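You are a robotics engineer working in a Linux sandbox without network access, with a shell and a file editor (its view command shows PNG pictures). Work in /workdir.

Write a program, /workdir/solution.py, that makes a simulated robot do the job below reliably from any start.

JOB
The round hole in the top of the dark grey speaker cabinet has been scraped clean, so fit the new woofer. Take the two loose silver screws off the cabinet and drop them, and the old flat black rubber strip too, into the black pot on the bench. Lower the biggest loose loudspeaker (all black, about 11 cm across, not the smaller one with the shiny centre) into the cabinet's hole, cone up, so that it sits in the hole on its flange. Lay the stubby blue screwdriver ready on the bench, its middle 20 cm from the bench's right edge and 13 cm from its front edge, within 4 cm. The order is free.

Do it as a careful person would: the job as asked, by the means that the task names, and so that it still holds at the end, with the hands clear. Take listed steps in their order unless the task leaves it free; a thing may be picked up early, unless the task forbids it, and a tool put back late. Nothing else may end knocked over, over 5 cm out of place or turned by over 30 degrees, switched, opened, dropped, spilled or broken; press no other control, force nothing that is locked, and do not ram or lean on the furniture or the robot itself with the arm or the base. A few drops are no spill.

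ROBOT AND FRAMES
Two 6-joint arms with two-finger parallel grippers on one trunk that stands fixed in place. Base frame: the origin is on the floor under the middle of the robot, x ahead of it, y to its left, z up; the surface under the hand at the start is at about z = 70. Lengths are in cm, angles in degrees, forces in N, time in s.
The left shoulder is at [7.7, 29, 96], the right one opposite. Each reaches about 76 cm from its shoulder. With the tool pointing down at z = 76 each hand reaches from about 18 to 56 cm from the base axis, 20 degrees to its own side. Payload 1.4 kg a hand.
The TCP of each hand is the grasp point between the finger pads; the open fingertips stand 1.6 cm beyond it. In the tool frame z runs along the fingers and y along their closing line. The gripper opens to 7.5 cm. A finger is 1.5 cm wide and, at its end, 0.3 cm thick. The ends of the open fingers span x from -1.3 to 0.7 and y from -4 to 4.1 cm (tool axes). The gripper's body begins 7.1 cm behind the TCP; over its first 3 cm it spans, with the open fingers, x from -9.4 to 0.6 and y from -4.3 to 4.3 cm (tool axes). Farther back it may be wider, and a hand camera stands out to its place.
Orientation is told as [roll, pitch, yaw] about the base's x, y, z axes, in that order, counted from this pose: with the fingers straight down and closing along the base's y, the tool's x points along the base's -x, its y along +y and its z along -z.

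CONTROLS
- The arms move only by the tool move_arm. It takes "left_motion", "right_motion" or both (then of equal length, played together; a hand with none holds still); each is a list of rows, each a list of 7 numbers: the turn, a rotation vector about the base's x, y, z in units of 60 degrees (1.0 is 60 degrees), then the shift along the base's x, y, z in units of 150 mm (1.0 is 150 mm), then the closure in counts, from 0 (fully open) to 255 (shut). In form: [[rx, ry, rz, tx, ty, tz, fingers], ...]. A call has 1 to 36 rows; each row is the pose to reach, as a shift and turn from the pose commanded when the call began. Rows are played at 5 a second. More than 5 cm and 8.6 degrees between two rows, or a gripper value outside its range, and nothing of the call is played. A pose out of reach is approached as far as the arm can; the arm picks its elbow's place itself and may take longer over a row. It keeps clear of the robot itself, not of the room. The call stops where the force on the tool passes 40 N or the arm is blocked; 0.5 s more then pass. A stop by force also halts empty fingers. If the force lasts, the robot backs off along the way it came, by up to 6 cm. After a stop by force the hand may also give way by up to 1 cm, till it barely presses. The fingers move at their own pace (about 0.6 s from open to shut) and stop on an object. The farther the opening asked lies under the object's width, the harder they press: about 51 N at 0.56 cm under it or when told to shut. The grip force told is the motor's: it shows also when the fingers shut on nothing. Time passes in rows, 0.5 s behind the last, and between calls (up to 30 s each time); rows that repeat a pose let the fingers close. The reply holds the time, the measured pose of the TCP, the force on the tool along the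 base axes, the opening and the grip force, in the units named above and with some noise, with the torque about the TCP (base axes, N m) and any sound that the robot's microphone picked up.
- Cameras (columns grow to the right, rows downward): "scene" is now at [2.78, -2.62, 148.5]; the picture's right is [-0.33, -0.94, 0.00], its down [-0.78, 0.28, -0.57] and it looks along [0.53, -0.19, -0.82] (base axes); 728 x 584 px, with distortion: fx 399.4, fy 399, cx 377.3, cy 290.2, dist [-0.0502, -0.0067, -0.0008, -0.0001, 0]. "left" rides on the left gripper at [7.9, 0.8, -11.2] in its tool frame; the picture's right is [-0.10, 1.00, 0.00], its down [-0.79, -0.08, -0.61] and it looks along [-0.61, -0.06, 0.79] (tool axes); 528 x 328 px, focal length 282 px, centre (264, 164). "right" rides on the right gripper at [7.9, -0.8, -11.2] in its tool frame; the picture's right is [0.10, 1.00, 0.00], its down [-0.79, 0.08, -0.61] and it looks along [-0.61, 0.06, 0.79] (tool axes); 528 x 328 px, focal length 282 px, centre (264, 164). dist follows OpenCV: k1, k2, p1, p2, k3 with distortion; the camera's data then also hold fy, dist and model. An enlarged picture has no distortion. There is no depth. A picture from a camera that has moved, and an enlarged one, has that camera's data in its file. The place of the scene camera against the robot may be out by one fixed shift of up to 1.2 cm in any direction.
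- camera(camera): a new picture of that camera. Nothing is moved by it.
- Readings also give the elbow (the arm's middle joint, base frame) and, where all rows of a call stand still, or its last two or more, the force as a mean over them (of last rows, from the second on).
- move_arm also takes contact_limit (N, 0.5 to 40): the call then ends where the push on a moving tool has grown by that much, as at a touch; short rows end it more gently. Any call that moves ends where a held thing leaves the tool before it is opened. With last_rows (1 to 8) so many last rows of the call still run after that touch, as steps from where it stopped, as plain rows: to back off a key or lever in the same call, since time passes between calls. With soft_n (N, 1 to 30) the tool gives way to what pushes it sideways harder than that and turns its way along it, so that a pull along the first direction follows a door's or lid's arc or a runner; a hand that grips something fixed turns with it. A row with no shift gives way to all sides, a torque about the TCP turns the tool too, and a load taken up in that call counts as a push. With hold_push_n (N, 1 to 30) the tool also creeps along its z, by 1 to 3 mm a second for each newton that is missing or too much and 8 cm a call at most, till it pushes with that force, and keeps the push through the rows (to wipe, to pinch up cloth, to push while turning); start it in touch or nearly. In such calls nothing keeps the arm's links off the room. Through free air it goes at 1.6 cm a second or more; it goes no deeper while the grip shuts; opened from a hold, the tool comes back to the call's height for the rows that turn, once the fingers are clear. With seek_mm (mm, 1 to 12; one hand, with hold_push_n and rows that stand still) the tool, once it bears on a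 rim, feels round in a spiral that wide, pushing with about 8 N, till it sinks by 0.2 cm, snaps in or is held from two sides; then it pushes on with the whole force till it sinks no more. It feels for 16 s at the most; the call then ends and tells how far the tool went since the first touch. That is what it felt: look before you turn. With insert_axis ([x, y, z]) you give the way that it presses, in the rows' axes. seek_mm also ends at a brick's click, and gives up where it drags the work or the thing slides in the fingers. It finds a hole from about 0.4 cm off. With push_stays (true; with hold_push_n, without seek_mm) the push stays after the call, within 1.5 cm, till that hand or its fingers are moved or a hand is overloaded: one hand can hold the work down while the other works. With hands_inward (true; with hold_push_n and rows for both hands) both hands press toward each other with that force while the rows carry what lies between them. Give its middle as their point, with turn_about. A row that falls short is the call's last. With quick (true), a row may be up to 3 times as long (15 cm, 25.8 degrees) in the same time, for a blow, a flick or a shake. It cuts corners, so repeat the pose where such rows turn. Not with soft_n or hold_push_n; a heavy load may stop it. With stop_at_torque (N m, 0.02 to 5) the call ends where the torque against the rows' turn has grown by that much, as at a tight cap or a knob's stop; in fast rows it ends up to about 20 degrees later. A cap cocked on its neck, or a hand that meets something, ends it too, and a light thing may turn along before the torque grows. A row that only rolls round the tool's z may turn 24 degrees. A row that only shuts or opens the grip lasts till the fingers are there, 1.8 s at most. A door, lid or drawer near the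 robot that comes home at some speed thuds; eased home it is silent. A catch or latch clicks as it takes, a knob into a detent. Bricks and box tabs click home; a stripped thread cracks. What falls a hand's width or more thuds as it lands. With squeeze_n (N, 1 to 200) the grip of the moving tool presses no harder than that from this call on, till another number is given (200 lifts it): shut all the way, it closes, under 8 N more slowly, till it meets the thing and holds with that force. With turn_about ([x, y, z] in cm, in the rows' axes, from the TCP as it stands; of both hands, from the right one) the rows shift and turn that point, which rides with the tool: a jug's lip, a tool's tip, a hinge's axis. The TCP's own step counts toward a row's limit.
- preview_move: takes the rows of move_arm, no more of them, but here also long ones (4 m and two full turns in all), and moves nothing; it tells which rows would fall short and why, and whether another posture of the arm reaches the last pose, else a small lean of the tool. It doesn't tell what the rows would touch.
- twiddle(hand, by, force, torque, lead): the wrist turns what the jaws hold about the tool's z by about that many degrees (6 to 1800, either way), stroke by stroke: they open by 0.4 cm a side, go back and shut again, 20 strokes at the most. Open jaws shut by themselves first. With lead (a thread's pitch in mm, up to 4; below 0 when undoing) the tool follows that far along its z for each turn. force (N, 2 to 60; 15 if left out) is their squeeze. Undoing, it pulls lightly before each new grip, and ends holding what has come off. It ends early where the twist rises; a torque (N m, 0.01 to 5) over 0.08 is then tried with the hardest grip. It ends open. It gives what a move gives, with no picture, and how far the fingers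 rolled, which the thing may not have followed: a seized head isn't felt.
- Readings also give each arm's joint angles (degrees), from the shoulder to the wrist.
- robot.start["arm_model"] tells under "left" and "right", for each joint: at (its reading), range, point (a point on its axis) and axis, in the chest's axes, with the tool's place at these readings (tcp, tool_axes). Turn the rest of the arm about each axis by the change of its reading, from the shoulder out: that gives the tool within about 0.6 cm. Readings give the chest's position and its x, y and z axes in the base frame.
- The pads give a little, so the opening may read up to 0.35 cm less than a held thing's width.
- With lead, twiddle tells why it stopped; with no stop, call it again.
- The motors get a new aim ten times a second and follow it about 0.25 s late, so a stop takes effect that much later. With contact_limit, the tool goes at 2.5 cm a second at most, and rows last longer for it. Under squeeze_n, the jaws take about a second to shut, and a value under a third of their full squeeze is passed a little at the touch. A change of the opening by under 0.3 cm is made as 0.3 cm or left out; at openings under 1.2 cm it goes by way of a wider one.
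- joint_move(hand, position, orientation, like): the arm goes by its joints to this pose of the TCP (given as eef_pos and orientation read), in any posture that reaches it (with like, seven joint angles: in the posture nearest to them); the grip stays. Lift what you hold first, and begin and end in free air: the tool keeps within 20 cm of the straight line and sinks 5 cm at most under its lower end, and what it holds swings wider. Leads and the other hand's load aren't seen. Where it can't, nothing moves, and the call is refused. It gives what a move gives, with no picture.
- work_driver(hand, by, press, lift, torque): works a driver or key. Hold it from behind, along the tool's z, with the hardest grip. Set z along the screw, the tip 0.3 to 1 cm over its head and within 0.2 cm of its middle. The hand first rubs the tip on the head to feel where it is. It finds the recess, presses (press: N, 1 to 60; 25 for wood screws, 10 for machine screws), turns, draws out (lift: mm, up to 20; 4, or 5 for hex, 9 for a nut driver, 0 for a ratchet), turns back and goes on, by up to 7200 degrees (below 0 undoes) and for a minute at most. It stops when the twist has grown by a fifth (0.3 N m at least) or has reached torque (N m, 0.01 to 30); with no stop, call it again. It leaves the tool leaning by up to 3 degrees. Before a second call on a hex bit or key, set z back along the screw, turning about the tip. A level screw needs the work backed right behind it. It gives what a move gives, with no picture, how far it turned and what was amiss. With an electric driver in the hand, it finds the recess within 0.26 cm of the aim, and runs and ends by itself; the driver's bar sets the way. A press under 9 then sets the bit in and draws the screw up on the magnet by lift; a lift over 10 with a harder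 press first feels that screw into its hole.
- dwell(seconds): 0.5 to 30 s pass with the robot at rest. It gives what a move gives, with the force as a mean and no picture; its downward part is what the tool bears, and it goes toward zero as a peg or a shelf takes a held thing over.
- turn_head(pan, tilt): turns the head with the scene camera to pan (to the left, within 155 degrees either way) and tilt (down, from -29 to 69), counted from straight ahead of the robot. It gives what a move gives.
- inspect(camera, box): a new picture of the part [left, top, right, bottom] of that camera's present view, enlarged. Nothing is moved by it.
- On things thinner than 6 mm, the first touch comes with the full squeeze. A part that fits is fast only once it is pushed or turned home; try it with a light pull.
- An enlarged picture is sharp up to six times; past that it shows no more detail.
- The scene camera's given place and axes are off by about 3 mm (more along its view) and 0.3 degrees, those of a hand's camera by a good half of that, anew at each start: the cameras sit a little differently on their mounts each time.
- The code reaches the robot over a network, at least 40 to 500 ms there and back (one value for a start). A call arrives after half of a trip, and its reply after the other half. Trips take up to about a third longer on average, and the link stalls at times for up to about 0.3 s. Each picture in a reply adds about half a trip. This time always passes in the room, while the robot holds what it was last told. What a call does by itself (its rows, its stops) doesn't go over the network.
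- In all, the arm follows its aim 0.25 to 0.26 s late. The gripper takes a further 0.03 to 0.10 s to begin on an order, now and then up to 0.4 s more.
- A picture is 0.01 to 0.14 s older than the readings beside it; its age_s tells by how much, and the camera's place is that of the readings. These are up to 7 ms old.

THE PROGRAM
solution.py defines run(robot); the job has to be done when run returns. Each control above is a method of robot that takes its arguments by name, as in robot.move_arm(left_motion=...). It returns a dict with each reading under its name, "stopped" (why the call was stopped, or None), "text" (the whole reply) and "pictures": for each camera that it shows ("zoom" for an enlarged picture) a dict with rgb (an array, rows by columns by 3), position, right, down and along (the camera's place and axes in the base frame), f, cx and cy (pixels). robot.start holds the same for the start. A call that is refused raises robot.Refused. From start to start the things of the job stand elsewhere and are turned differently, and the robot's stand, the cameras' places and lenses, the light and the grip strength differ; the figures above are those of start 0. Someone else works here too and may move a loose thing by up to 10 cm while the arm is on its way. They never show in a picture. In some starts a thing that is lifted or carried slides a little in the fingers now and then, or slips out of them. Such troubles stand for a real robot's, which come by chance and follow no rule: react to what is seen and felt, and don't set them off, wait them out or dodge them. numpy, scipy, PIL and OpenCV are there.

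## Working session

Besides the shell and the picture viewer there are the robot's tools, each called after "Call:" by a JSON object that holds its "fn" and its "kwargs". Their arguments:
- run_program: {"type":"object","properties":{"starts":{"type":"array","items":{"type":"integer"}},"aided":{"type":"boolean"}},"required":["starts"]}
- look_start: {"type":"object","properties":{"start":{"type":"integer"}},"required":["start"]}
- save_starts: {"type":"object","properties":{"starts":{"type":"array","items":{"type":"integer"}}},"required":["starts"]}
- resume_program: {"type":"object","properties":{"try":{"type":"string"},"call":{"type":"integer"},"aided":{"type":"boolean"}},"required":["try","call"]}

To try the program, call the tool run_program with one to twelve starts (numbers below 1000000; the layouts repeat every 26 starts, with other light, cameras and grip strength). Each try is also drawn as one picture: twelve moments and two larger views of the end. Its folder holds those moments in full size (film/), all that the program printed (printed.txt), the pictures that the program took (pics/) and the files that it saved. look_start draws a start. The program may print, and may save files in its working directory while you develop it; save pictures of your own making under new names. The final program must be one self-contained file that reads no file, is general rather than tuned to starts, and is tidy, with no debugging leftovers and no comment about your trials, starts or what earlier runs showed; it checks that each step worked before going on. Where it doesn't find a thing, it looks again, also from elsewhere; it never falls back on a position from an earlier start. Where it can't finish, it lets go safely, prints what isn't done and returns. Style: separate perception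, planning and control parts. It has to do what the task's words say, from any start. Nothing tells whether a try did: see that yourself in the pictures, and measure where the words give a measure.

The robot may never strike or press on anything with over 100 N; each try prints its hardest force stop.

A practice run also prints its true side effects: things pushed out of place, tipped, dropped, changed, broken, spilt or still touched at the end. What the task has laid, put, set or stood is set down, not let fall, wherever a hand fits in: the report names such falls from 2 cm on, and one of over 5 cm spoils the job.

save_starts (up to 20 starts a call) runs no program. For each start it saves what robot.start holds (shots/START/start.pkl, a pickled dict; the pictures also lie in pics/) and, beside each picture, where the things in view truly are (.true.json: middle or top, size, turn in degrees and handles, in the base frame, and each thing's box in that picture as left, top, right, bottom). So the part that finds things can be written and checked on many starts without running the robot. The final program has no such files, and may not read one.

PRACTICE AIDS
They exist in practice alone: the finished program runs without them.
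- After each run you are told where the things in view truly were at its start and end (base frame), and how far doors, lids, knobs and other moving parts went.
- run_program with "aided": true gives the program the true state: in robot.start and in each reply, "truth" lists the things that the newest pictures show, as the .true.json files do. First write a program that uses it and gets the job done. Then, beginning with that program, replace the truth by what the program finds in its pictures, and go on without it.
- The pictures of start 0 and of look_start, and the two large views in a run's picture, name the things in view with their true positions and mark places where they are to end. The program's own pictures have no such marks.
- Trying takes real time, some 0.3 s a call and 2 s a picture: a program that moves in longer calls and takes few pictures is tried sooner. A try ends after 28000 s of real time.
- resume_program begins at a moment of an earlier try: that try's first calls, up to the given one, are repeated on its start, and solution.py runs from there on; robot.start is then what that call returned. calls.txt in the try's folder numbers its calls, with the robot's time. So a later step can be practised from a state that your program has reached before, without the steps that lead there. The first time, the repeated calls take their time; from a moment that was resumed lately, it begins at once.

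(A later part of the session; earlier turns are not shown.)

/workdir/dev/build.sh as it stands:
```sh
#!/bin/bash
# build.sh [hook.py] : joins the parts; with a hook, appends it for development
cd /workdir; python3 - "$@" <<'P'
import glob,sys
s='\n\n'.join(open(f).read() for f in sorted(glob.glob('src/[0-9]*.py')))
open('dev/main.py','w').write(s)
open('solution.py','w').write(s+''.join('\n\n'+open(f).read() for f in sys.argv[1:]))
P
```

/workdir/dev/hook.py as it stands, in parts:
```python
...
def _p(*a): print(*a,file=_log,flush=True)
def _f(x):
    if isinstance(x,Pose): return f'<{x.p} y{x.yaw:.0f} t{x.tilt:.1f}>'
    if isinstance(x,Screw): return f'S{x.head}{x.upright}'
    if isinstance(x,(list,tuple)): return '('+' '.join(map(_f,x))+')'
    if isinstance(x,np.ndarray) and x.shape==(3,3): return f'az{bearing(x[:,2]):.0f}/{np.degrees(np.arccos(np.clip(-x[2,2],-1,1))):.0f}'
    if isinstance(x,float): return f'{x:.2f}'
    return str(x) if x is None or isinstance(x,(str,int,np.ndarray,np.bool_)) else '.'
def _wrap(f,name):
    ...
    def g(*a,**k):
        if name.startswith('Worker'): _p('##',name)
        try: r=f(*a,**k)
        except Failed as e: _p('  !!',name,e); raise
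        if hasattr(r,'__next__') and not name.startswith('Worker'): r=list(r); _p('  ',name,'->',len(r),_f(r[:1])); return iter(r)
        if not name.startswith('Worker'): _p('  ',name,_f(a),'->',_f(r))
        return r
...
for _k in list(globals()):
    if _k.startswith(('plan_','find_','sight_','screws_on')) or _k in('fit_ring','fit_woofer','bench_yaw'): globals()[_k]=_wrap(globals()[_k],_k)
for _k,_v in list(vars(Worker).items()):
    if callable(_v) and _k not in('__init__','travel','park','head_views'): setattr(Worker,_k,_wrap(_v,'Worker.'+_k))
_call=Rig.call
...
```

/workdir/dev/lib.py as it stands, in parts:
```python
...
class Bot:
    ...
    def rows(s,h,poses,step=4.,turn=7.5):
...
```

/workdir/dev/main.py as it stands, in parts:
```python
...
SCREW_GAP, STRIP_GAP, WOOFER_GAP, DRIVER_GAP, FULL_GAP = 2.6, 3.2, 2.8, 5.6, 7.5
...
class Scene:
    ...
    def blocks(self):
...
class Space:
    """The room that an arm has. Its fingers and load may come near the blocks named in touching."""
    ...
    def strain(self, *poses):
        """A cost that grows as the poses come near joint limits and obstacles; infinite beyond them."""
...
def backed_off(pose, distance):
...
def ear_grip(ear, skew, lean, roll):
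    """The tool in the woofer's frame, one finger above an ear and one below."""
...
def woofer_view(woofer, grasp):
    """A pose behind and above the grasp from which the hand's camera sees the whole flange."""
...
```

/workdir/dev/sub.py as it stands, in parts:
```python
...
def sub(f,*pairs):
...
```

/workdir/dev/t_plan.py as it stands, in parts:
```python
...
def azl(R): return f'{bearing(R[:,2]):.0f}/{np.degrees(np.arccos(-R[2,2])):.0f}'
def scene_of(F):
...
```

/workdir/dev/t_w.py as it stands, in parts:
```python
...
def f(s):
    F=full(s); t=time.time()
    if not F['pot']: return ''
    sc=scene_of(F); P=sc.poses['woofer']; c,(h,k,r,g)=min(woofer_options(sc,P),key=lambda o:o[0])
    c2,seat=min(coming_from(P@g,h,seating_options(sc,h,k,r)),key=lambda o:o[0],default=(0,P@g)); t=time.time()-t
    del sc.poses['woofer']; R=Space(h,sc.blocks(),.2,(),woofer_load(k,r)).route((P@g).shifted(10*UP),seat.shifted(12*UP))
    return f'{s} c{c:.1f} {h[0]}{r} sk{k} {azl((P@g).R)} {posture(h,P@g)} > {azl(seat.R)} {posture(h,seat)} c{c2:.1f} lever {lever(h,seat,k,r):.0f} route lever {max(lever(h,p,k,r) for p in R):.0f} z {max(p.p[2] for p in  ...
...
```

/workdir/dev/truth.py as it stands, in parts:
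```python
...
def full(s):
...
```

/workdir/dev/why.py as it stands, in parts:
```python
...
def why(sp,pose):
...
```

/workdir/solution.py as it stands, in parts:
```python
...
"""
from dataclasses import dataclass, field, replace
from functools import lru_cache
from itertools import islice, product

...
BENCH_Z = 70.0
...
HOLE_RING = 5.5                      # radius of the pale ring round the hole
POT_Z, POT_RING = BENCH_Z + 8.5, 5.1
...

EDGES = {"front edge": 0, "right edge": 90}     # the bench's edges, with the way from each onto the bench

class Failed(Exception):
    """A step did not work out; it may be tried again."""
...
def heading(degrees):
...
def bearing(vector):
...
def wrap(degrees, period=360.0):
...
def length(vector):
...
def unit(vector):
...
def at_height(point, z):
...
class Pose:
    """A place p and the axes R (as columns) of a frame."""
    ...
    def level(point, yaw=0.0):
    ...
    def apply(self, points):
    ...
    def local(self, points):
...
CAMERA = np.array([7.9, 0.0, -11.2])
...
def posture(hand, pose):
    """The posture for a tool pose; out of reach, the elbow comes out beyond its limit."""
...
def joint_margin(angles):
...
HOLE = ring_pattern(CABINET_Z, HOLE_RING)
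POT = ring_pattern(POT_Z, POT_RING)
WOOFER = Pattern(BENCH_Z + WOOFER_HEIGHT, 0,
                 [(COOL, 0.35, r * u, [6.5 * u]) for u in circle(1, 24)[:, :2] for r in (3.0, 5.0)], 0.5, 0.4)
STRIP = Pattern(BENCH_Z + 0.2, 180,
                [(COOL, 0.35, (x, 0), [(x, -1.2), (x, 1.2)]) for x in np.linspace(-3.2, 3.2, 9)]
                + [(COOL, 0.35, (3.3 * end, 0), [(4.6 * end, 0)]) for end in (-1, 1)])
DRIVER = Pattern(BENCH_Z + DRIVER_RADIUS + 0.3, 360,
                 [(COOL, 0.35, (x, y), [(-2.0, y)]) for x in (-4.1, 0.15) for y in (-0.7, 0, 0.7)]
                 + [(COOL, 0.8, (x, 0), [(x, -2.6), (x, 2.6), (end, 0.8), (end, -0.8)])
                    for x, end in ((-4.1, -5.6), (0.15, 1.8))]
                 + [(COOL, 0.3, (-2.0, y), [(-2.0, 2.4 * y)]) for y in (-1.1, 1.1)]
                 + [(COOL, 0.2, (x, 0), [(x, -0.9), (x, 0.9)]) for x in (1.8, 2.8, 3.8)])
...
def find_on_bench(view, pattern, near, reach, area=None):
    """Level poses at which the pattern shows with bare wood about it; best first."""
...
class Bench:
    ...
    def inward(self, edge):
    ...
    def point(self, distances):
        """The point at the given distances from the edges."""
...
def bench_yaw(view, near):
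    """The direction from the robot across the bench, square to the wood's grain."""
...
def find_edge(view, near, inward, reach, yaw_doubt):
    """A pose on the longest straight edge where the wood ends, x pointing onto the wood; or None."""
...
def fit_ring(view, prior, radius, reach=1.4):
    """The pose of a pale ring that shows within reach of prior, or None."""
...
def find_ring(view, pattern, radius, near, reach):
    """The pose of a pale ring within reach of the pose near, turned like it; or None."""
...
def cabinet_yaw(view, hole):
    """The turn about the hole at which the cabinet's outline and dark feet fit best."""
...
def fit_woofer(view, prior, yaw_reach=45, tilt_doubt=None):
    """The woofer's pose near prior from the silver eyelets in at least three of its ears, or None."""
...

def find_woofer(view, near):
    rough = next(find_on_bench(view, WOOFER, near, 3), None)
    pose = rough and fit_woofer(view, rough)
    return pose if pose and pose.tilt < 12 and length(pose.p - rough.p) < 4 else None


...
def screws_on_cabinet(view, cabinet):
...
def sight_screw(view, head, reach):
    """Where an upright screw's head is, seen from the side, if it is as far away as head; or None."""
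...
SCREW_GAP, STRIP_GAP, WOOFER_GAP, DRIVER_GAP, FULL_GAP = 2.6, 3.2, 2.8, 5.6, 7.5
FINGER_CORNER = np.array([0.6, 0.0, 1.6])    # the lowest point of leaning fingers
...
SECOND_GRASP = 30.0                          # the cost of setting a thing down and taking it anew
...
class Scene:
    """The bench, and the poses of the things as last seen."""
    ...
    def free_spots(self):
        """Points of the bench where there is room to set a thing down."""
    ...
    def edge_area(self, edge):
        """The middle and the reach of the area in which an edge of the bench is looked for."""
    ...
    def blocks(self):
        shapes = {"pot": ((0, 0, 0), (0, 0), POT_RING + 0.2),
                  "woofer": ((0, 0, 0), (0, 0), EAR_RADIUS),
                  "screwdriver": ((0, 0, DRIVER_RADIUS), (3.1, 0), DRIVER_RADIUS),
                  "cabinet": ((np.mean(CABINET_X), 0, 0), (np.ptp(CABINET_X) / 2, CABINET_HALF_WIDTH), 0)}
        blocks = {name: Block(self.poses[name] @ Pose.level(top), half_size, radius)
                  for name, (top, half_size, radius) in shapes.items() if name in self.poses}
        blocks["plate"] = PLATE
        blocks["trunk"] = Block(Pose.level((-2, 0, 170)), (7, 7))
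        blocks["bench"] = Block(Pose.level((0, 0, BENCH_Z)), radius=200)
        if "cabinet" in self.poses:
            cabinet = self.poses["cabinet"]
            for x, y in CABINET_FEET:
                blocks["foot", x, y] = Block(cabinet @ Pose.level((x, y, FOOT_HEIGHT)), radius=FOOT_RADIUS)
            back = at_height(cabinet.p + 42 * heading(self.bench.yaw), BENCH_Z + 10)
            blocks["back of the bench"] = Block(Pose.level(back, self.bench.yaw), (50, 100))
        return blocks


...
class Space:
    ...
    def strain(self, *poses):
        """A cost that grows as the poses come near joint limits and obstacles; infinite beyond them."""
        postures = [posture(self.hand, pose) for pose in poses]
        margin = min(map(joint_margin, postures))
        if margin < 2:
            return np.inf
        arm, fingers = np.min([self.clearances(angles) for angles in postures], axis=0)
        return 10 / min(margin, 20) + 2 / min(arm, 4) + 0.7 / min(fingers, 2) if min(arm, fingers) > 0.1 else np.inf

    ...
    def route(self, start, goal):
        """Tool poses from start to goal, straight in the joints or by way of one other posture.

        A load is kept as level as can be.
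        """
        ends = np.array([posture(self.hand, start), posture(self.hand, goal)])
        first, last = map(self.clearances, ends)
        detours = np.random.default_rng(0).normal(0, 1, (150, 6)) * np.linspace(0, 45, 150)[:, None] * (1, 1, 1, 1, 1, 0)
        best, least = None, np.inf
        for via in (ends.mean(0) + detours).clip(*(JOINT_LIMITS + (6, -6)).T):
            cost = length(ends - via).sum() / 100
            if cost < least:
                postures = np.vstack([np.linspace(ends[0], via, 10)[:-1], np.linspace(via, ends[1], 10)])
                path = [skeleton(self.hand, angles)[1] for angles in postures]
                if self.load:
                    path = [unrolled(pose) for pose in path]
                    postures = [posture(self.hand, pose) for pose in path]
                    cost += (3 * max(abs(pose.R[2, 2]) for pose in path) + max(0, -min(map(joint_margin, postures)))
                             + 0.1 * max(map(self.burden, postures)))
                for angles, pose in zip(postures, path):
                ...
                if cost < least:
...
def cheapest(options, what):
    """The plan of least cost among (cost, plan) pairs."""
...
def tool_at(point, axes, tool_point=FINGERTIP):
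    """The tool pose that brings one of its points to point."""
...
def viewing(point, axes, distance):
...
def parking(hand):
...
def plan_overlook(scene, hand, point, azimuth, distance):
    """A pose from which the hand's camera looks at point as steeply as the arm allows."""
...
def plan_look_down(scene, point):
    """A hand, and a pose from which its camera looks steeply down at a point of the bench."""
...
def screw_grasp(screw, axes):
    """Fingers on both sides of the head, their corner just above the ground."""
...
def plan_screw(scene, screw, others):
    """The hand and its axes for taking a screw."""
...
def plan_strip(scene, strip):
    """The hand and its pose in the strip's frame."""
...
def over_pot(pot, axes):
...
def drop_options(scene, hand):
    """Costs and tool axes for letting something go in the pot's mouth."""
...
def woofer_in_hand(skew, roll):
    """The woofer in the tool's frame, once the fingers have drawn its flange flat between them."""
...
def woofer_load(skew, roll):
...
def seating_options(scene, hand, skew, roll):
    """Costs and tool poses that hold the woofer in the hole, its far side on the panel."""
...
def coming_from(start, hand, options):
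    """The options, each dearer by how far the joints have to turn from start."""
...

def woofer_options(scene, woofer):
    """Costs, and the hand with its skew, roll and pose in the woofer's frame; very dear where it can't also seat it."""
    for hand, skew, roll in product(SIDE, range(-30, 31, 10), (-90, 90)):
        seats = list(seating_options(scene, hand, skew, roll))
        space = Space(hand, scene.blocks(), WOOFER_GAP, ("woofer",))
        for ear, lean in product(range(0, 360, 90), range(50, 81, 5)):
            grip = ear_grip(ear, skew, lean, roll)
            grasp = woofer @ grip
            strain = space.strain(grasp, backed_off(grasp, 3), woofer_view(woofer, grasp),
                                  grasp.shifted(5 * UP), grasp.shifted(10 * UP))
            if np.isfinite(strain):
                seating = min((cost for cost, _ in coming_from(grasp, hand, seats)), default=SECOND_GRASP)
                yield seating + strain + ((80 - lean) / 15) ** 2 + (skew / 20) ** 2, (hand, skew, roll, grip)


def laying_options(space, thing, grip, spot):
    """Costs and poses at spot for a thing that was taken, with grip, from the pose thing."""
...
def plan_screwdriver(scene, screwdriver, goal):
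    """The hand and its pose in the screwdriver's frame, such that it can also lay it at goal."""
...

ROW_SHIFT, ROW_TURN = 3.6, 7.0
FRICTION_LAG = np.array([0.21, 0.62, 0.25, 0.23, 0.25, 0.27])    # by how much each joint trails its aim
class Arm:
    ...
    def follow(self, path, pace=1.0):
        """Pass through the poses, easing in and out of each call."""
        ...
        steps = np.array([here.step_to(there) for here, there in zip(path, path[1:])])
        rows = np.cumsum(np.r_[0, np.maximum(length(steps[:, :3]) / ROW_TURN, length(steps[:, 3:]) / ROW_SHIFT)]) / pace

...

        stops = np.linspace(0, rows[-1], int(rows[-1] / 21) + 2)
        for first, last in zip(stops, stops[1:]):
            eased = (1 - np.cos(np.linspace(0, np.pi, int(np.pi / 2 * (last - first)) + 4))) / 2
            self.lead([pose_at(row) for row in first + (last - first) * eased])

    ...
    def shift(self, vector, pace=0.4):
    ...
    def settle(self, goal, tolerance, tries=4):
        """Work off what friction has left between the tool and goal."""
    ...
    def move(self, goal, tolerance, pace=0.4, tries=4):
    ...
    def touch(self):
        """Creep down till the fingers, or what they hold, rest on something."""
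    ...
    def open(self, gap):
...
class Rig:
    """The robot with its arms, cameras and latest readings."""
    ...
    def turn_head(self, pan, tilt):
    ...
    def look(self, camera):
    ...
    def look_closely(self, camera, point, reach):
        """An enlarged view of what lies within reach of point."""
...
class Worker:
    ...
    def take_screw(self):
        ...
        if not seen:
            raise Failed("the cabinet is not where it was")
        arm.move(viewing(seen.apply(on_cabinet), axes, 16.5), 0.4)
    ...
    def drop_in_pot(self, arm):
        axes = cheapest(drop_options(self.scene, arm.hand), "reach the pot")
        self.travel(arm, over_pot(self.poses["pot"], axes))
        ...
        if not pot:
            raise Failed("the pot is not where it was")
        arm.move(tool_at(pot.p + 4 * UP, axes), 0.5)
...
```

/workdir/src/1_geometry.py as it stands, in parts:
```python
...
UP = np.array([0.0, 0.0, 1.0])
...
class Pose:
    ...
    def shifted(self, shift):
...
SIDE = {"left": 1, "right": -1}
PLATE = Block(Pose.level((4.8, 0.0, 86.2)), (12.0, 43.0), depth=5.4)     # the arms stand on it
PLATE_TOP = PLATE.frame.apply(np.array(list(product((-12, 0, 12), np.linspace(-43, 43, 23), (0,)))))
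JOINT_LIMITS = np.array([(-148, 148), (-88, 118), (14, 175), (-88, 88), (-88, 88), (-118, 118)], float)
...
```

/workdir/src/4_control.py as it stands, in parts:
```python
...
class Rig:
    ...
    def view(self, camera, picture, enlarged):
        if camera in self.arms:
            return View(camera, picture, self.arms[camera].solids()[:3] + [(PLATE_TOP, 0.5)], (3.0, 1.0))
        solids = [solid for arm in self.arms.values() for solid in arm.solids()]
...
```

```bash
cd /workdir; sed -i 's/c,(h,k,r,g)=min(woofer_options(sc,P),key=lambda o:o\[0\])/O=list(woofer_options(sc,P))\n    if not O: return f"{s} none"\n    c,(h,k,r,g)=min(O,key=lambda o:o[0])/' dev/t_w.py; OMP_NUM_THREADS=1 python3 dev/t_w.py | sed 's/\. / /g; s/  */ /g'; cat > /tmp/a.py <<'E'
import sys; sys.path.insert(0,'/workdir/dev')
from why import *
F=full(2); sc=scene_of(F); P=sc.poses['woofer']
for h in SIDE:
  sp=Space(h,sc.blocks(),WOOFER_GAP,('woofer',))
  for r,ear,k in product((-90,90),range(0,360,90),(-30,0,30)):
    for lean in (80,70,60,50):
        g=P@ear_grip(ear,k,lean,r)
        if np.isfinite(sp.strain(g)): print(h,r,k,azl(g.R),*[why(sp,x).split()[:2] for x in (g,backed_off(g,3),woofer_view(P,g),g.shifted(5*UP),g.shifted(10*UP))]); break
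E
python3 /tmp/a.py
```

```text
0 c7.3 l-90 sk20 -127/60 [-31 75 58 58 -59 12.] > -60/86 [-17 69 73 -46 -43 -86.] c3.0 lever 20 route lever 20 z 116 8s
1 c5.3 l-90 sk0 -115/65 [-27 51 119 4 -65 -6.] > -65/86 [-19 61 91 -56 -46 -86.] c2.8 lever 21 route lever 21 z 110 8s
2 none
3 c4.1 l-90 sk10 -100/75 [-31 62 120 -55 -65 -56.] > -60/86 [-12 65 82 -51 -48 -86.] c1.9 lever 19 route lever 19 z 106 8s
4 c7.9 l90 sk10 29/60 [-66 71 67 51 60 -10.] > -80/86 [-12 75 58 -32 -68 100.] c3.6 lever 19 route lever 30 z 148 9s
5 c4.5 l-90 sk-10 -89/75 [-21 61 134 -69 -64 -57.] > -65/86 [-12 76 57 -36 -53 -85.] c2.4 lever 19 route lever 19 z 106 8s
6 c6.4 l-90 sk-20 -62/65 [ -2 53 150 -69 -52 -54.] > -60/86 [ -8 69 73 -45 -52 -85.] c2.3 lever 20 route lever 20 z 100 7s
7 c7.2 l-90 sk10 -126/60 [-30 66 77 46 -60 11.] > -65/86 [-18 62 88 -54 -47 -86.] c3.0 lever 19 route lever 19 z 115 7s
8 c4.2 l-90 sk0 -90/75 [-19 60 128 -59 -66 -52.] > -60/86 [-12 73 63 -40 -48 -86.] c2.2 lever 20 route lever 20 z 106 9s
9 c8.0 l-90 sk20 -111/60 [-20 69 71 41 -60 1.] > -60/86 [-17 69 73 -46 -43 -86.] c2.8 lever 20 route lever 20 z 112 8s
10 c5.8 l-90 sk20 -58/65 [-21 56 129 -65 -33 -72.] > -60/86 [-16 82 45 -31 -44 -86.] c2.4 lever 20 route lever 20 z 117 11s
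11 c5.4 l-90 sk20 -116/70 [-31 76 63 28 -69 -13.] > -60/86 [-11 78 53 -35 -49 -85.] c2.4 lever 18 route lever 18 z 113 9s
12 c5.5 r-90 sk20 -23/70 [ 64 75 65 31 -70 -10.] > -30/86 [ 40 85 36 -20 -69 -79.] c2.4 lever 10 route lever 10 z 100 7s
13 c5.2 l-90 sk0 -79/70 [-44 62 123 -71 -33 -76.] > -65/86 [-16 82 44 -30 -49 -85.] c2.5 lever 19 route lever 22 z 100 8s
14 c5.7 l-90 sk20 -124/70 [-38 73 70 25 -70 -13.] > -60/86 [-17 69 73 -46 -43 -86.] c2.6 lever 20 route lever 20 z 112 7s
15 c5.9 r-90 sk10 -17/70 [ 64 66 87 5 -68 -24.] > -25/86 [ 43 87 33 -19 -67 -80.] c3.0 lever 11 route lever 15 z 103 8s
16 c9.1 r90 sk20 80/60 [ 5 44 140 -28 57 29.] > 50/83 [ 3 46 120 -67 46 83.] c3.6 lever 21 route lever 21 z 100 8s
17 c8.2 l-90 sk30 -98/75 [ -2 64 98 40 -74 23.] > -55/86 [-11 75 59 -39 -43 -86.] c2.8 lever 19 route lever 19 z 111 7s
18 c4.2 l-90 sk0 -61/70 [-11 60 127 -67 -46 -68.] > -60/86 [-12 73 63 -40 -48 -86.] c2.2 lever 20 route lever 20 z 105 7s
19 c7.9 l-90 sk0 -121/55 [-15 67 72 62 -52 26.] > -65/86 [-11 78 52 -34 -54 -84.] c3.0 lever 18 route lever 18 z 111 7s
20 c5.3 l-90 sk-10 -59/65 [-20 55 137 -71 -34 -71.] > -65/86 [-13 65 80 -49 -52 -85.] c2.1 lever 19 route lever 19 z 104 8s
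21 c4.5 l-90 sk-10 -68/70 [-15 59 135 -73 -48 -66.] > -65/86 [-13 65 80 -49 -52 -85.] c2.1 lever 19 route lever 19 z 103 8s

23 c8.9 r90 sk0 100/60 [10 62 85 33 60 -0.] > 45/86 [ 3 54 107 -66 42 86.] c4.4 lever 22 route lever 22 z 133 8s
24 c6.4 l-90 sk10 -113/60 [-12 60 92 46 -58 21.] > -60/86 [-11 75 59 -38 -49 -85.] c2.8 lever 19 route lever 19 z 110 6s
25 c6.6 l90 sk0 26/60 [-65 64 82 35 60 -1.] > 15/86 [-50 75 58 -33 65 81.] c2.6 lever 13 route lever 13 z 100 7s
left -90 -30 -96/80 ['m11@3', '1.4:body-bench'] ['m8@3', '1.9:body-bench'] ['m51@4', '5.9:cam-plate'] ['m16@3', '-0.5:cam-plate'] ['m22@3', '-0.4:cam-plate']
right -90 -30 174/50 ['m2@3', '2.7:f-bench'] ['m-5@3', '1.7:body-back'] ['m6@3', "10.3:body-('foot',"] ['m-4@3', '4.6:body-back'] ['m-11@3', "8.0:body-('foot',"]
right 90 30 -126/50 ['m6@3', '2.3:cam-pot'] ['m-2@3', '3.6:cam-pot'] ['m8@3', '14.6:f-plate'] ['m-0@3', '6.9:cam-pot'] ['m-8@3', '11.2:body-pot']
```

```bash
cd /workdir; cat > /tmp/e.py <<'E'
import sys; sys.path.insert(0,'/workdir/dev')
from sub import *
sub(4,('length(steps[:, 3:]) / ROW_SHIFT)]) / pace','length(steps[:, 3:]) / ROW_SHIFT)])'),
('int(rows[-1] / 21) + 2','int(rows[-1] / 24) + 2'),
('''            eased = (1 - np.cos(np.linspace(0, np.pi, int(np.pi / 2 * (last - first)) + 4))) / 2
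''','''            count = min(int(np.pi / 2 * (last - first) / pace) + 3, MOST_ROWS)
            eased = (1 - np.cos(np.linspace(0, np.pi, count + 1))) / 2
'''),('ROW_SHIFT, ROW_TURN = 3.6, 7.0','ROW_SHIFT, ROW_TURN, MOST_ROWS = 3.6, 7.0, 36'))
sub(3,('''                             + 0.1 * max(map(self.burden, postures)))''','''                             + max(map(self.burden, postures)) / 40 + max(pose.p[2] for pose in path) / 25)'''))
put(3,'def woofer_options','''
def woofer_options(scene, woofer):
    """Costs of the ways to pinch the woofer; very dear where the hand can't go on to seat it."""
    for hand, skew, roll in product(SIDE, range(-30, 31, 10), (-90, 90)):
        space, seats = Space(hand, scene.blocks(), WOOFER_GAP, ("woofer",)), None
        for ear, lean, slant in product(range(0, 360, 90), range(50, 81, 5), (0, 0.4)):
            grip, lift = ear_grip(ear, skew, lean, roll), UP + slant * heading(0)
            grasp = woofer @ grip
            strain = space.strain(grasp, backed_off(grasp, 3), woofer_view(woofer, grasp),
                                  grasp.shifted(5 * lift), grasp.shifted(10 * lift))
            if np.isfinite(strain):
                seats = list(seating_options(scene, hand, skew, roll)) if seats is None else seats
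                seating = min((cost for cost, _ in coming_from(grasp, hand, seats)), default=SECOND_GRASP)
                yield (seating + strain + ((80 - lean) / 15) ** 2 + (skew / 20) ** 2 + 5 * slant,
                       (hand, grip, skew, roll, lift))
''')
sub(3,('''        postures = [posture(self.hand, pose) for pose in poses]
        margin = min(map(joint_margin, postures))
        if margin < 2:
            return np.inf
''','''        postures = list(takewhile(lambda angles: joint_margin(angles) > 2, (posture(self.hand, pose) for pose in poses)))
        if len(postures) < len(poses):
            return np.inf
        margin = min(map(joint_margin, postures))
'''))
sub(1,('import islice, product','import islice, product, takewhile'))
E
python3 /tmp/e.py
cat > src/5_skills.py <<'E'
# --------------------------------------------------------------------------
# Skills: getting about and looking round
# --------------------------------------------------------------------------

AHEAD = Pose.level((45, 0, BENCH_Z))
HEAD_TURNS = ((0, 54), (-35, 60), (35, 60))                     # counted from straight across the bench
BLIND_SPOTS = np.array([(22, -8, BENCH_Z), (22, -36, BENCH_Z), (22, 20, BENCH_Z)])   # behind the plate for the head
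ON_BENCH = {"woofer": WOOFER, "screwdriver": DRIVER, "strip": STRIP}


class Worker:
    """The robot, together with what it knows of the scene."""

    def __init__(self, robot):
        self.rig, self.scene = Rig(robot), Scene()

    def travel(self, arm, goal, pace=1.0, load=()):
        """Bring an arm to goal, the other one parked."""
        self.park(but=arm)
        arm.follow(Space(arm.hand, self.scene.blocks(), arm.gap, load=load).route(arm.pose, goal), pace)

    def park(self, but=None):
        for arm in self.rig.arms.values():
            if arm is not but and length(arm.pose.p - parking(arm.hand).p) > 5:
                arm.follow(Space(arm.hand, self.scene.blocks(), arm.gap).route(arm.pose, parking(arm.hand)))

    def views(self):
        """Views of the bench: from the head with the arms parked, then from the hands."""
        self.park()
        for pan, tilt in HEAD_TURNS:
            self.rig.turn_head(self.scene.bench.yaw + pan, tilt)
            yield self.rig.look("scene")
        if "cabinet" in self.scene.poses:
            for spot in BLIND_SPOTS:
                hand, pose = plan_look_down(self.scene, spot)
                self.travel(self.rig.arms[hand], pose)
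                yield self.rig.look(hand)

    def survey(self, *wanted):
        """Note where things are, from as many views as it takes to see the wanted ones. Returns the names seen."""
        seen = set(self.scene.bench.edges)
        for view in self.views():
            for name in ("pot", "cabinet", *EDGES, *ON_BENCH):
                if name not in seen and self.note(name, view):
                    seen.add(name)
            if seen.issuperset(wanted):
                return seen
        raise Failed("can't find the " + " and the ".join(set(wanted) - seen))

    def note(self, name, view):
        scene = self.scene
        if name == "pot":
            pose = find_ring(view, POT, POT_RING, AHEAD, 60)
            if pose and name not in scene.poses:
                scene.bench.yaw = bench_yaw(view, pose.p)
        elif name == "cabinet":
            pose = self.find_cabinet(view)
        elif not {"pot", "cabinet"} <= set(scene.poses):
            return False
        elif name in EDGES:
            middle, reach = scene.edge_area(name)
            edge = find_edge(view, middle, scene.bench.inward(name), reach, 6)
            if edge:
                if not scene.bench.edges:
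                    scene.bench.yaw = wrap(edge.yaw - EDGES[name])
                scene.bench.edges[name] = edge.p
            return bool(edge)
        else:
            pose = self.find_thing(ON_BENCH[name], view)
        if pose:
            scene.poses[name] = Pose.level(pose.p, pose.yaw)
        return bool(pose)

    def find_cabinet(self, view):
        hole = find_ring(view, HOLE, HOLE_RING, AHEAD, 60)
        close = hole and self.rig.look_closely(view.camera, hole.p, 13)
        hole = hole and fit_ring(close, hole, HOLE_RING)
        return hole and Pose.level(hole.p, cabinet_yaw(close, hole.p))

    def find_thing(self, pattern, view):
        """The pose of a thing on the bench that also stands up to a closer look, or None."""
        for rough in islice(find_on_bench(view, pattern, AHEAD.p, 50, self.scene.in_front), 3):
            pose = confirm(self.rig.look_closely(view.camera, rough.p, 10), pattern, rough.p)
            if pose:
                return Pose(at_height(pose.p, pattern.z), pose.R)
        return None
E
cat > src/6_job.py <<'E'
# --------------------------------------------------------------------------
# The job
# --------------------------------------------------------------------------

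SCREW_COUNT = 2
DRIVER_PLACE, DRIVER_TOLERANCE = {"front edge": 13.0, "right edge": 20.0}, 2.0


class Step:
    """A step of the job: a thing is taken and put in its place until a look shows that it is done."""
    name = aim = ""
    attempts = 4

    def __init__(self, worker):
        self.worker, self.rig, self.scene = worker, worker.rig, worker.scene
        self.arm = None
        self.origin, self.grip = None, None     # where the thing was taken from, and the tool's pose in its frame

    def finish(self):
        """Tells whether the step is done in the end."""
        for attempt in range(self.attempts + 1):
            try:
                if self.done():
                    return True
                if attempt < self.attempts:
                    self.take()
                    self.deliver()
            except Failed as trouble:
                print(f"{self.name}: {trouble}")
                self.let_go()
            self.arm = None
        return False

    def deliver(self):
        for _ in range(2):
            try:
                return self.put()
            except Failed as trouble:
                if not self.arm.held_width:
                    raise
                print(f"{self.name}: {trouble}")
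                self.arm.shift(7 * UP)
        return self.put()

    def let_go(self):
        """Leave the hand empty and clear, whatever it was doing."""
        for _ in range(3):
            with suppress(Failed):
                if self.arm and self.arm.held_width:
                    self.set_down()
                elif self.arm:
                    self.withdraw()
                return

    def use(self, hand, gap):
        self.arm = self.rig.arms[hand]
        self.arm.open(gap)
        return self.arm

    def withdraw(self):
        self.arm.open(max(self.arm.asked_gap, min(self.arm.gap + 1, FULL_GAP)))
        self.arm.follow([backed_off(self.arm.pose, 3), backed_off(self.arm.pose, 4).shifted(3 * UP)], 0.4)

    def space(self):
        return Space(self.arm.hand, self.scene.blocks(), self.arm.gap + 2, ("bench", self.name))

    def resting_options(self):
        return [(cost + length(spot - self.origin.p) / 20, pose) for spot in self.scene.free_spots()
                for cost, pose in laying_options(self.space(), self.origin, self.grip, spot)]

    def set_down(self):
        self.lay(cheapest(self.resting_options(), "set it down"))

    def lay(self, pose):
        arm = self.arm
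        self.worker.travel(arm, (pose @ self.grip).shifted(6 * UP), 0.7)
        arm.move((pose @ self.grip).shifted(2 * UP), 0.3)
        arm.touch()
        arm.open(arm.gap + 2)
        self.scene.poses[self.name] = pose
        arm.shift(7 * UP, 0.3)


class IntoPot(Step):
    """Something is dropped into the pot. It counts once the fingers have let it go inside the rim."""
    dropped = 0
    pot_lost = False

    def put(self):
        arm = self.arm
        if self.pot_lost:
            self.worker.survey("pot")
        pot, axes = self.scene.poses["pot"], cheapest(drop_options(self.scene, arm.hand), "reach the pot")
        self.worker.travel(arm, over_pot(pot, axes))
        for height in (3, -2):
            pot = fit_ring(self.rig.look(arm.hand), pot, POT_RING, reach=3.5)
            self.pot_lost = not pot
            if self.pot_lost:
                raise Failed("the pot is not where it was")
            arm.move(tool_at(pot.p + height * UP, axes), 0.5, tries=2)
        arm.open(arm.gap + 1.5)
        self.dropped += 1
        arm.shift(9 * UP)


class Screws(IntoPot):
    name, aim, attempts = "screw", "both screws in the pot", 7
    loose = ()

    def done(self):
        self.worker.survey("pot", "cabinet")
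        cabinet = self.scene.poses["cabinet"]
        self.loose = screws_on_cabinet(self.rig.look_closely("scene", cabinet.p, 13), cabinet)
        if not self.loose and self.dropped < SCREW_COUNT:
            raise Failed("can't find a screw")
        return not self.loose

    def take(self):
        screw, *others = self.loose
        cabinet = self.scene.poses["cabinet"]
        hand, axes = plan_screw(self.scene, screw, others)
        arm = self.use(hand, SCREW_GAP)
        self.worker.travel(arm, plan_overlook(self.scene, hand, (cabinet.p + screw.head) / 2, bearing(axes[:, 2]), 28))
        on_cabinet = cabinet.local(screw.head)
        seen = fit_ring(self.rig.look_closely(hand, cabinet.p, 9), cabinet, HOLE_RING, reach=3.5)
        if not seen:
            raise Failed("the cabinet is not where it was")
        head = seen.apply(on_cabinet)
        if screw.upright:
            arm.move(viewing(head, axes, 16.5), 0.4)
            view = self.rig.look_closely(hand, head, 3)
            head = sight_screw(view, head, 1.5)
            if head is None:
                raise Failed("it is not where it was")
            seen = seen @ Pose.level((0, 0, 0), bearing(seen.local(head)) - bearing(on_cabinet))
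            head = view.origin + unit(head - view.origin) * length(seen.apply(on_cabinet) - view.origin)
        grasp = screw_grasp(replace(screw, head=head), axes)
        if screw.upright:
            arm.move(backed_off(grasp, 2).shifted(0.7 * UP), 0.2)
            arm.move(grasp, 0.15, pace=0.15)
        else:
            arm.move(grasp.shifted(1.5 * UP), 0.15)
            arm.touch()
        arm.grip(0.08, 1.6)
        self.origin = Pose.level(at_height(head, BENCH_Z + 0.3))
        self.grip = Pose(at_height(grasp.p - head, -(axes @ FINGER_CORNER)[2]), axes)
        arm.shift(4 * UP - 3 * axes[:, 2])


class Strip(IntoPot):
    name, aim = "strip", "the rubber strip in the pot"

    def done(self):
        return self.name not in self.worker.survey("pot", *([] if self.dropped else [self.name]))

    def take(self):
        strip = self.scene.poses[self.name]
        hand, self.grip = plan_strip(self.scene, strip)
        arm = self.use(hand, STRIP_GAP)
        self.worker.travel(arm, viewing(strip.p, (strip @ self.grip).R, 25))
        seen = next(find_on_bench(self.rig.look(hand), STRIP, strip.p, 4), None)
        if not seen or abs(wrap(seen.yaw - strip.yaw, 180)) > 20:
            raise Failed("it is not where it was")
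        self.origin = Pose.level(seen.p, strip.yaw + wrap(seen.yaw - strip.yaw, 180))
        arm.move((self.origin @ self.grip).shifted(2 * UP), 0.3)
        arm.touch()
        arm.grip(0.08, 1.8)
        arm.shift(6 * UP)


class Woofer(Step):
    name, aim = "woofer", "the woofer in the cabinet's hole"
    skew = roll = 0
    released = False

    def done(self):
        if self.released:
            self.released = False
            self.worker.park()
            cabinet = self.scene.poses["cabinet"]
            seen = fit_woofer(self.rig.look_closely("scene", cabinet.p, 11), cabinet.shifted(0.3 * UP), tilt_doubt=4)
            if seen and length(seen.p - cabinet.p) < 1.5 and seen.tilt < 5:
                return True
        self.worker.survey("cabinet", self.name)
        return False

    def take(self):
        woofer = self.origin = self.scene.poses[self.name]
        hand, self.grip, self.skew, self.roll, lift = cheapest(woofer_options(self.scene, woofer), "reach the woofer")
        arm = self.use(hand, WOOFER_GAP)
        self.worker.travel(arm, woofer_view(woofer, woofer @ self.grip))
        seen = fit_woofer(self.rig.look_closely(hand, woofer.p, 9), woofer, yaw_reach=12)
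        if not seen:
            raise Failed("it is not where it was")
        grasp = Pose((seen @ self.grip).p, (woofer @ self.grip).R)
        self.worker.travel(arm, backed_off(grasp, 3), 0.6)
        arm.settle(backed_off(grasp, 3), 0.3)
        arm.move(grasp, 0.3, pace=0.2, tries=2)
        arm.grip(0.08, 0.8)
        arm.shift(13 * lift, 0.3)
        del self.scene.poses[self.name]

    def sight(self):
        """The woofer's pose for the head camera. It may have swivelled between the fingers."""
        tool = self.arm.pose
        view = self.rig.look_closely("scene", tool.apply(woofer_in_hand(self.skew, self.roll).p), 11)
        for swivel in (0, -25, 25, -50, 50, -75, 75):
            felt = tool @ woofer_in_hand(self.skew + swivel, self.roll)
            seen = fit_woofer(view, felt, yaw_reach=15, tilt_doubt=4)
            if seen:
                self.skew += swivel - wrap(seen.yaw - felt.yaw)
                return seen
        raise Failed("it can't be seen in the fingers")

    def put(self):
        arm, hole = self.arm, self.scene.poses["cabinet"].p
        for _ in range(2):
            skew = self.skew
            seats = seating_options(self.scene, arm.hand, skew, self.roll)
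            seat = cheapest(coming_from(arm.pose, arm.hand, seats), "seat it from this grasp")
            self.worker.travel(arm, seat.shifted(12 * UP), 0.5, woofer_load(skew, self.roll))
            arm.move(seat.shifted(9 * UP), 0.7, pace=0.3)
            seen = self.sight()
            if abs(self.skew - skew) < 15:
                break
        for height in (6.5, 3.5, 1.2):
            arm.move(tool_at(hole + height * UP, seat.R, arm.pose.local(seen.p)), 0.4, pace=0.2, tries=1)
            seen = self.sight()
            if length(seen.p - hole - height * UP) > 2:
                raise Failed("it does not go down into the hole")
        self.release()
        self.released = True

    def release(self):
        """Lower the hand till it bears no weight, and slide the fingers off the ear."""
        arm = self.arm
        arm.shift(-3.2 * UP, 0.15)
        arm.open(1.3)
        back = -unit(at_height(arm.pose.R[:, 2], 0))
        arm.shift(4 * back, 0.08)
        arm.shift(6 * UP + back)

    def set_down(self):
        """Stand the woofer where it is easy to take to the cabinet."""
        def options():
            places = sorted(self.resting_options(), key=lambda option: option[0])
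            for cost, pose in takewhile(lambda option: np.isfinite(option[0]), places[:60:3]):
                yield cost + min((cost for cost, _ in woofer_options(self.scene, pose)), default=2 * SECOND_GRASP), pose

        arm, pose = self.arm, cheapest(options(), "set it down")
        self.worker.travel(arm, (pose @ self.grip).shifted(10 * UP), 0.5, woofer_load(self.skew, self.roll))
        arm.move((pose @ self.grip).shifted(3.5 * UP), 1.0, pace=0.2, tries=1)
        self.scene.poses[self.name] = pose
        self.release()


class Screwdriver(Step):
    name, aim = "screwdriver", "the screwdriver in its place on the bench"

    def done(self):
        self.worker.survey(*EDGES, self.name)
        return length((self.scene.poses[self.name].p - self.scene.bench.point(DRIVER_PLACE))[:2]) < DRIVER_TOLERANCE

    def take(self):
        driver = self.scene.poses[self.name]
        hand, self.grip = plan_screwdriver(self.scene, driver, self.scene.bench.point(DRIVER_PLACE))
        arm = self.use(hand, DRIVER_GAP)
        self.worker.travel(arm, viewing(driver.p, (driver @ self.grip).R, 22))
        self.origin = next(find_on_bench(self.rig.look(hand), DRIVER, driver.p, 4), None)
        if not self.origin or abs(wrap(self.origin.yaw - driver.yaw)) > 20:
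            raise Failed("it is not where it was")
        arm.move(backed_off(self.origin @ self.grip, 3.5), 0.3)
        arm.move(self.origin @ self.grip, 0.5, pace=0.2, tries=1)
        arm.touch()
        arm.shift(0.5 * UP)
        arm.grip(2.2, 4.2)
        del self.scene.poses[self.name]
        arm.shift(7 * UP)

    def put(self):
        goal = self.scene.bench.point(DRIVER_PLACE)
        self.lay(cheapest(laying_options(self.space(), self.origin, self.grip, goal), "lay it in its place"))


def run(robot):
    worker = Worker(robot)
    steps = [step(worker) for step in (Screws, Strip, Woofer, Screwdriver)]
    for _ in range(2):
        steps = [step for step in steps if not step.finish()]
    with suppress(Failed):
        worker.park()
    for step in steps:
        print("Not done:", step.aim)
E
cat > /tmp/e.py <<'E'
import sys; sys.path.insert(0,'/workdir/dev')
from sub import *
put(2,'def find_woofer','''
def confirm(view, pattern, near):
    """The pose of a thing on the bench if it shows clearly in a close view, else None."""
    rough = next(find_on_bench(view, replace(pattern, least_score=pattern.least_score + 0.12), near, 3), None)
    if pattern is not WOOFER or not rough:
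        return rough
    pose = fit_woofer(view, rough)
    return pose if pose and pose.tilt < 12 and length(pose.p - rough.p) < 4 else None
''')
sub(1,('from dataclasses','from contextlib import suppress\nfrom dataclasses'))
sub('/workdir/dev/hook.py',
('''for _k,_v in list(vars(Worker).items()):
    if callable(_v) and _k not in('__init__','travel','park','head_views'): setattr(Worker,_k,_wrap(_v,'Worker.'+_k))''',
'''for _C in (Step,IntoPot,Screws,Strip,Woofer,Screwdriver):
  for _k,_v in list(vars(_C).items()):
    if _k in('done','take','put','let_go','set_down','release'): setattr(_C,_k,_wrap(_v,'Worker.'+_C.__name__+'.'+_k))
_fin=Step.finish
def _finish(self):
    r=_fin(self); b=self.scene.bench
    _p('#### FINISHED',self.name,r,self.rig.readings['time_s'],'goal',b.point(DRIVER_PLACE) if len(b.edges)==2 else None,'yaw',b.yaw); return r
Step.finish=_finish
_S=[]'''),
("r=list(r); _p('  ',name,'->',len(r),_f(r[:1])); return iter(r)","_S.clear(); r=list(r); _p('  ',name,_f(a[1]),'->',len(r),_f(r[:3]),np.array(_S[:3])); return iter(r)"),
("    if isinstance(x,Screw)","    if isinstance(x,Pattern): return [k for k,v in globals().items() if isinstance(v,Pattern) and v.probes is x.probes][0]\n    if isinstance(x,View): return x.camera\n    if isinstance(x,Screw)"),
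("'bench_yaw')","'bench_yaw','confirm')"))
sub('/workdir/dev/build.sh',("open('solution.py','w')","if sys.argv[1:]: s=s.replace('        yield Pose(weight.sum(0)','        _S.append(scores[k, i, j]); yield Pose(weight.sum(0)')\nopen('solution.py','w')"))
E
python3 /tmp/e.py; bash dev/build.sh dev/hook.py; cd /tmp && python3 -c "
import sys; sys.path.insert(0,'/workdir/dev')
from why import *
for s in (1,2):
  sc=scene_of(full(s))
  for p in BLIND_SPOTS:
    try: h,P=plan_look_down(sc,p); print(s,p,h,P.p,azl(P.R),P.apply(CAMERA),last)
    except Failed as e: print(s,p,e)
"
```

```text
1 [22. -8. 70.] right [ 23. -11.  82.] 120/15 [21. -6. 95.] [np.float64(-2.8691599561516328)]
1 [ 22. -36.  70.] right [ 23. -33.  82.] -120/15 [ 21. -38.  95.] [np.float64(-2.869159956151634)]
1 [22. 20. 70.] left [23. 23. 82.] -120/15 [21. 18. 95.] [np.float64(-2.8691599561516363)]
2 [22. -8. 70.] right [ 23. -11.  82.] 120/15 [21. -6. 95.] [np.float64(-2.8691599561516328)]
2 [ 22. -36.  70.] right [ 23. -33.  82.] -120/15 [ 21. -38.  95.] [np.float64(-2.869159956151634)]
2 [22. 20. 70.] left [23. 23. 82.] -120/15 [21. 18. 95.] [np.float64(-2.8691599561516363)]
```

```bash
cd /workdir; python3 - <<'E'
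import sys; sys.path.insert(0,'/workdir/dev')
from sub import *
sub(5,('[(22, -8, BENCH_Z), (22, -36, BENCH_Z), (22, 20, BENCH_Z)]','[(27, y, BENCH_Z) for y in (-8, -38, 22)]'))
sub(1,('''PLATE_TOP = PLATE.frame.apply(np.array(list(product((-12, 0, 12), np.linspace(-43, 43, 23), (0,)))))''','''PLATE_POINTS = PLATE.frame.apply(list(product((-12, 0, 12), np.linspace(-43, 43, 23), (0, -PLATE.depth))))'''))
s=open('src/4_control.py').read().replace('PLATE_TOP','PLATE_POINTS'); open('src/4_control.py','w').write(s)
E
bash dev/build.sh dev/hook.py
```

```text
(no output)
```

Call:
{"fn": "run_program", "kwargs": {"starts": [53], "aided": true}}

```text
start 53: the program ran to its end; ended at 2274 s after 855 calls; force stops 0; side effects: none; picture: runs/019_start53/film.png
truly, at the start (base frame, cm): black rubber strip middle [33.1, 24.3, 70.1], turned -108.0 degrees; black pot top [42.9, 26.1, 70.4], turned -29.0 degrees; new four-inch woofer middle [22.8, -3.0, 72.4], turned 20.0 degrees; round woofer hole top [58.8, -8.7, 82.3], turned -54.0 degrees; stubby screwdriver middle [35.6, -20.9, 71.6], turned -45.0 degrees; repair bench top top [51.5, 34.8, 70.0], turned -90.0 degrees; low black pot middle [42.9, 26.1, 74.3], turned -29.0 degrees; terminal tag middle [56.4, 21.8, 75.1], turned -40.0 degrees; amplifier board middle [55.6, 29.7, 76.6], turned -90.0 degrees; pink repair ticket middle [49.0, -3.8, 70.1], its own corners [[50.1, -0.2, 70.0], [45.3, -3.7, 70.0], [47.9, -7.4, 70.0], [52.7, -3.9, 70.0]], 100% lying open; three-inch woofer middle [59.9, 24.4, 76.7], turned -78.0 degrees; radio volume knob middle [54.1, 41.0, 80.6], turned to 0.0 degrees (shut 0.0, open 270.0); subwoofer cabinet middle [60.7, -7.3, 80.8], turned -54.0 degrees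; radio tuning knob middle [54.1, 43.3, 80.6], turned to 0.0 degrees (shut 0.0, open 270.0); radio tone knob middle [54.1, 45.6, 80.6], turned to 0.0 degrees (shut 0.0, open 270.0); square speaker box middle [60.5, 25.3, 72.6], turned -90.0 degrees
truly, at the end (base frame, cm): black rubber strip middle [33.1, 24.3, 70.1], turned -108.0 degrees; new four-inch woofer middle [22.8, -3.0, 72.4], turned 20.0 degrees; round woofer hole top [58.8, -8.7, 82.3], turned -54.0 degrees; stubby screwdriver middle [35.7, -20.9, 71.6], turned 9.0 degrees; repair bench top top [51.5, 34.8, 70.0], turned -90.0 degrees
truly, parts that move: radio volume knob turns from 0 (shut) to 270 (open) degrees: 0 at the start, 0 to 0 on the way, 0 at the end; radio tuning knob turns from 0 (shut) to 270 (open) degrees: 0 at the start, 0 to 0 on the way, 0 at the end; radio tone knob turns from 0 (shut) to 270 (open) degrees: 0 at the start, 0 to 0 on the way, 0 at the end
strip: the fingers shut to 0.0 cm
strip: it is not where it was
strip: it is not where it was
strip: it is not where it was
woofer: can't find the woofer
woofer: can't find the woofer and the cabinet
woofer: can't find the woofer
woofer: can't find the woofer
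woofer: can't find the woofer
screwdriver: can't find the screwdriver
screwdriver: can't find the screwdriver
screwdriver: can't find the screwdriver
screwdriver: can't find the screwdriver
screwdriver: can't find the screwdriver
strip: it is not where it was
strip: it is not where it was
strip: it is not where it was
strip: it is not where it was
woofer: can't find the woofer
woofer: can't find the woofer
woofer: can't find the woofer
woofer: can't find the woofer and the cabinet
woofer: can't find the woofer
screwdriver: can't find the screwdriver
screwdriver: can't find the screwdriver
screwdriver: can't find the screwdriver
screwdriver: can't find the screwdriver
screwdriver: can't find the screwdriver
Not done: the rubber strip in the pot
Not done: the woofer in the cabinet's hole
Not done: the screwdriver in its place on the bench
```

```bash
cd /workdir; grep -v "^   \[[0-9]*\] [lr] \|fit_ring\|camera\|turn_head" runs/019_start53/log.txt | head -42 | cut -c1-210; echo ...; grep -n "Strip.take" runs/019_start53/log.txt | head -1; awk '/Strip.take/{c++} c==1' runs/019_start53/log.txt | head -16 | cut -c1-200
```

```text
## Worker.Screws.done
   find_ring (scene POT 5.10 <[45.  0. 70.] y0 t0.0> 60) -> <[43.25 26.89 78.5 ] y-0 t0.4>
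   bench_yaw (scene [43.25 26.89 78.5 ]) -> -1.89
   find_ring (scene HOLE 5.50 <[45.  0. 70.] y0 t0.0> 60) -> None
   find_ring (scene HOLE 5.50 <[45.  0. 70.] y0 t0.0> 60) -> <[59.17 -8.2  86.9 ] y0 t2.3>
   [7] inspect scene
       TRUE old screw [56.2, -1.8, 87.6] -90.0 0
   find_edge (scene [14.08  8.29 87.41] [ 1.   -0.03  0.  ] 26 6) -> <[35.33 14.19 70.  ] y3 t0.0>
   find_edge (scene [ 34.59 -31.31  87.41] [-0.05  1.    0.  ] 20 6) -> <[ 39.24 -26.84  70.  ] y90 t0.0>
   find_on_bench WOOFER -> 1 (<[42.11 26.03 74.8 ] y0 t0.0>) [0.68]
   [8] inspect scene
   find_on_bench WOOFER -> 1 (<[41.7  25.72 74.8 ] y0 t0.0>) [0.64]
   fit_woofer (scene <[41.7  25.72 74.8 ] y0 t0.0>) -> None
   confirm (scene WOOFER [42.11 26.03 74.8 ]) -> None
   find_on_bench DRIVER -> 0 () []
   find_on_bench STRIP -> 0 () []
   [9] inspect scene
   find_screws (scene <[60.48 -6.79 87.41] y36 t0.0> 10.50 .) -> (S[60.27  0.68 88.71]True S[55.8  -1.28 88.71]True)
   screws_on_cabinet (scene <[58.56 -8.19 87.41] y36 t0.0>) -> (S[60.27  0.68 88.71]True S[55.8  -1.28 88.71]True)
## Worker.Screws.take
   plan_screw (. S[60.27  0.68 88.71]True (S[55.8  -1.28 88.71]True)) -> (left az-28/41)
   plan_overlook (. left [59.42 -3.76 88.06] -28.38 28) -> <[50.83  0.88 99.87] y152 t145.0>
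   [13] inspect left
   [15] inspect left
   sight_screw (left [61.15  0.56 87.66] 1.50) -> [60.76 -0.07 87.93]
## Worker.IntoPot.put
       TRUE old screw [39.8, 27.1, 87.1] -44.0 8
       TRUE old screw [42.9, 26.5, 81.8] -43.0 8
## Worker.Screws.done
       TRUE old screw [45.1, 28.1, 70.7] 104.0 78
   find_ring (scene POT 5.10 <[45.  0. 70.] y0 t0.0> 60) -> <[43.24 26.91 78.5 ] y-0 t0.3>
   find_ring (scene HOLE 5.50 <[45.  0. 70.] y0 t0.0> 60) -> None
   find_on_bench WOOFER -> 1 (<[43.   26.78 74.8 ] y0 t0.0>) [0.66]
   [35] inspect scene
   find_on_bench WOOFER -> 1 (<[42.13 26.22 74.8 ] y0 t0.0>) [0.64]
   fit_woofer (scene <[42.13 26.22 74.8 ] y0 t0.0>) -> None
   confirm (scene WOOFER [43.   26.78 74.8 ]) -> None
   find_on_bench DRIVER -> 0 () []
   find_on_bench STRIP -> 0 () []
   find_ring (scene HOLE 5.50 <[45.  0. 70.] y0 t0.0> 60) -> <[59.19 -8.19 86.9 ] y0 t2.5>
   [38] inspect scene
   find_on_bench WOOFER -> 1 (<[42.3 26.1 74.8] y0 t0.0>) [0.64]
...
243:## Worker.Strip.take
## Worker.Strip.take
   plan_strip (. <[ 34.96 -14.27  70.2 ] y90 t0.0>) -> (left <[ 0.28 -0.    1.58] y-0 t170.0>)
   [99] l 2r [0. 0. 0.] -> [27.06 22.01 81.73] az139/1 F [0.7, 0.6, 1.2] gap 3.25 
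   [100] l 19r [  7.5  -34.02  -0.16] -> [ 34.72 -11.86  81.97] az-92/9 F [-4.7, 7.6, -0.5] gap 3.25 
   [101] camera left
   find_on_bench STRIP -> 1 (<[ 32.96 -18.19  70.2 ] y76 t0.0>) [0.66]
   [102] l 14r [-2.7  -4.79 -8.73] -> [ 32.25 -16.23  73.83] az-104/9 F [-0.3, 3.1, 3.5] gap 3.25 
   [103] l 4r [ 0.13 -0.41 -0.09] -> [ 32.26 -16.31  73.75] az-105/9 F [-1.1, 2.7, 6.9] gap 3.25 
   [104] l 4r [ 0.09 -0.17 -0.03] -> [ 32.28 -16.56  73.72] az-104/10 F [-0.8, 0.6, 3.5] gap 3.25 
   [105] l 4r [ 0.07  0.03 -0.01] -> [ 32.3  -16.56  73.71] az-104/10 F [0.0, 0.2, 3.1] gap 3.25 
   [106] l 4r [0.04 0.02 0.  ] -> [ 32.3  -16.57  73.71] az-104/10 F [0.0, 0.9, 3.0] gap 3.25 
   [107] l 14r [0. 0. 0.] -> [ 32.52 -16.45  73.27] az-102/10 F [0.6, 1.8, 3.8] gap 3.25  hold_push_n insert_axis
   [108] l 3r [0. 0. 0.] -> [ 32.7  -17.09  72.92] az-99/11 F [0.9, 0.9, 2.8] gap 0.0 
```

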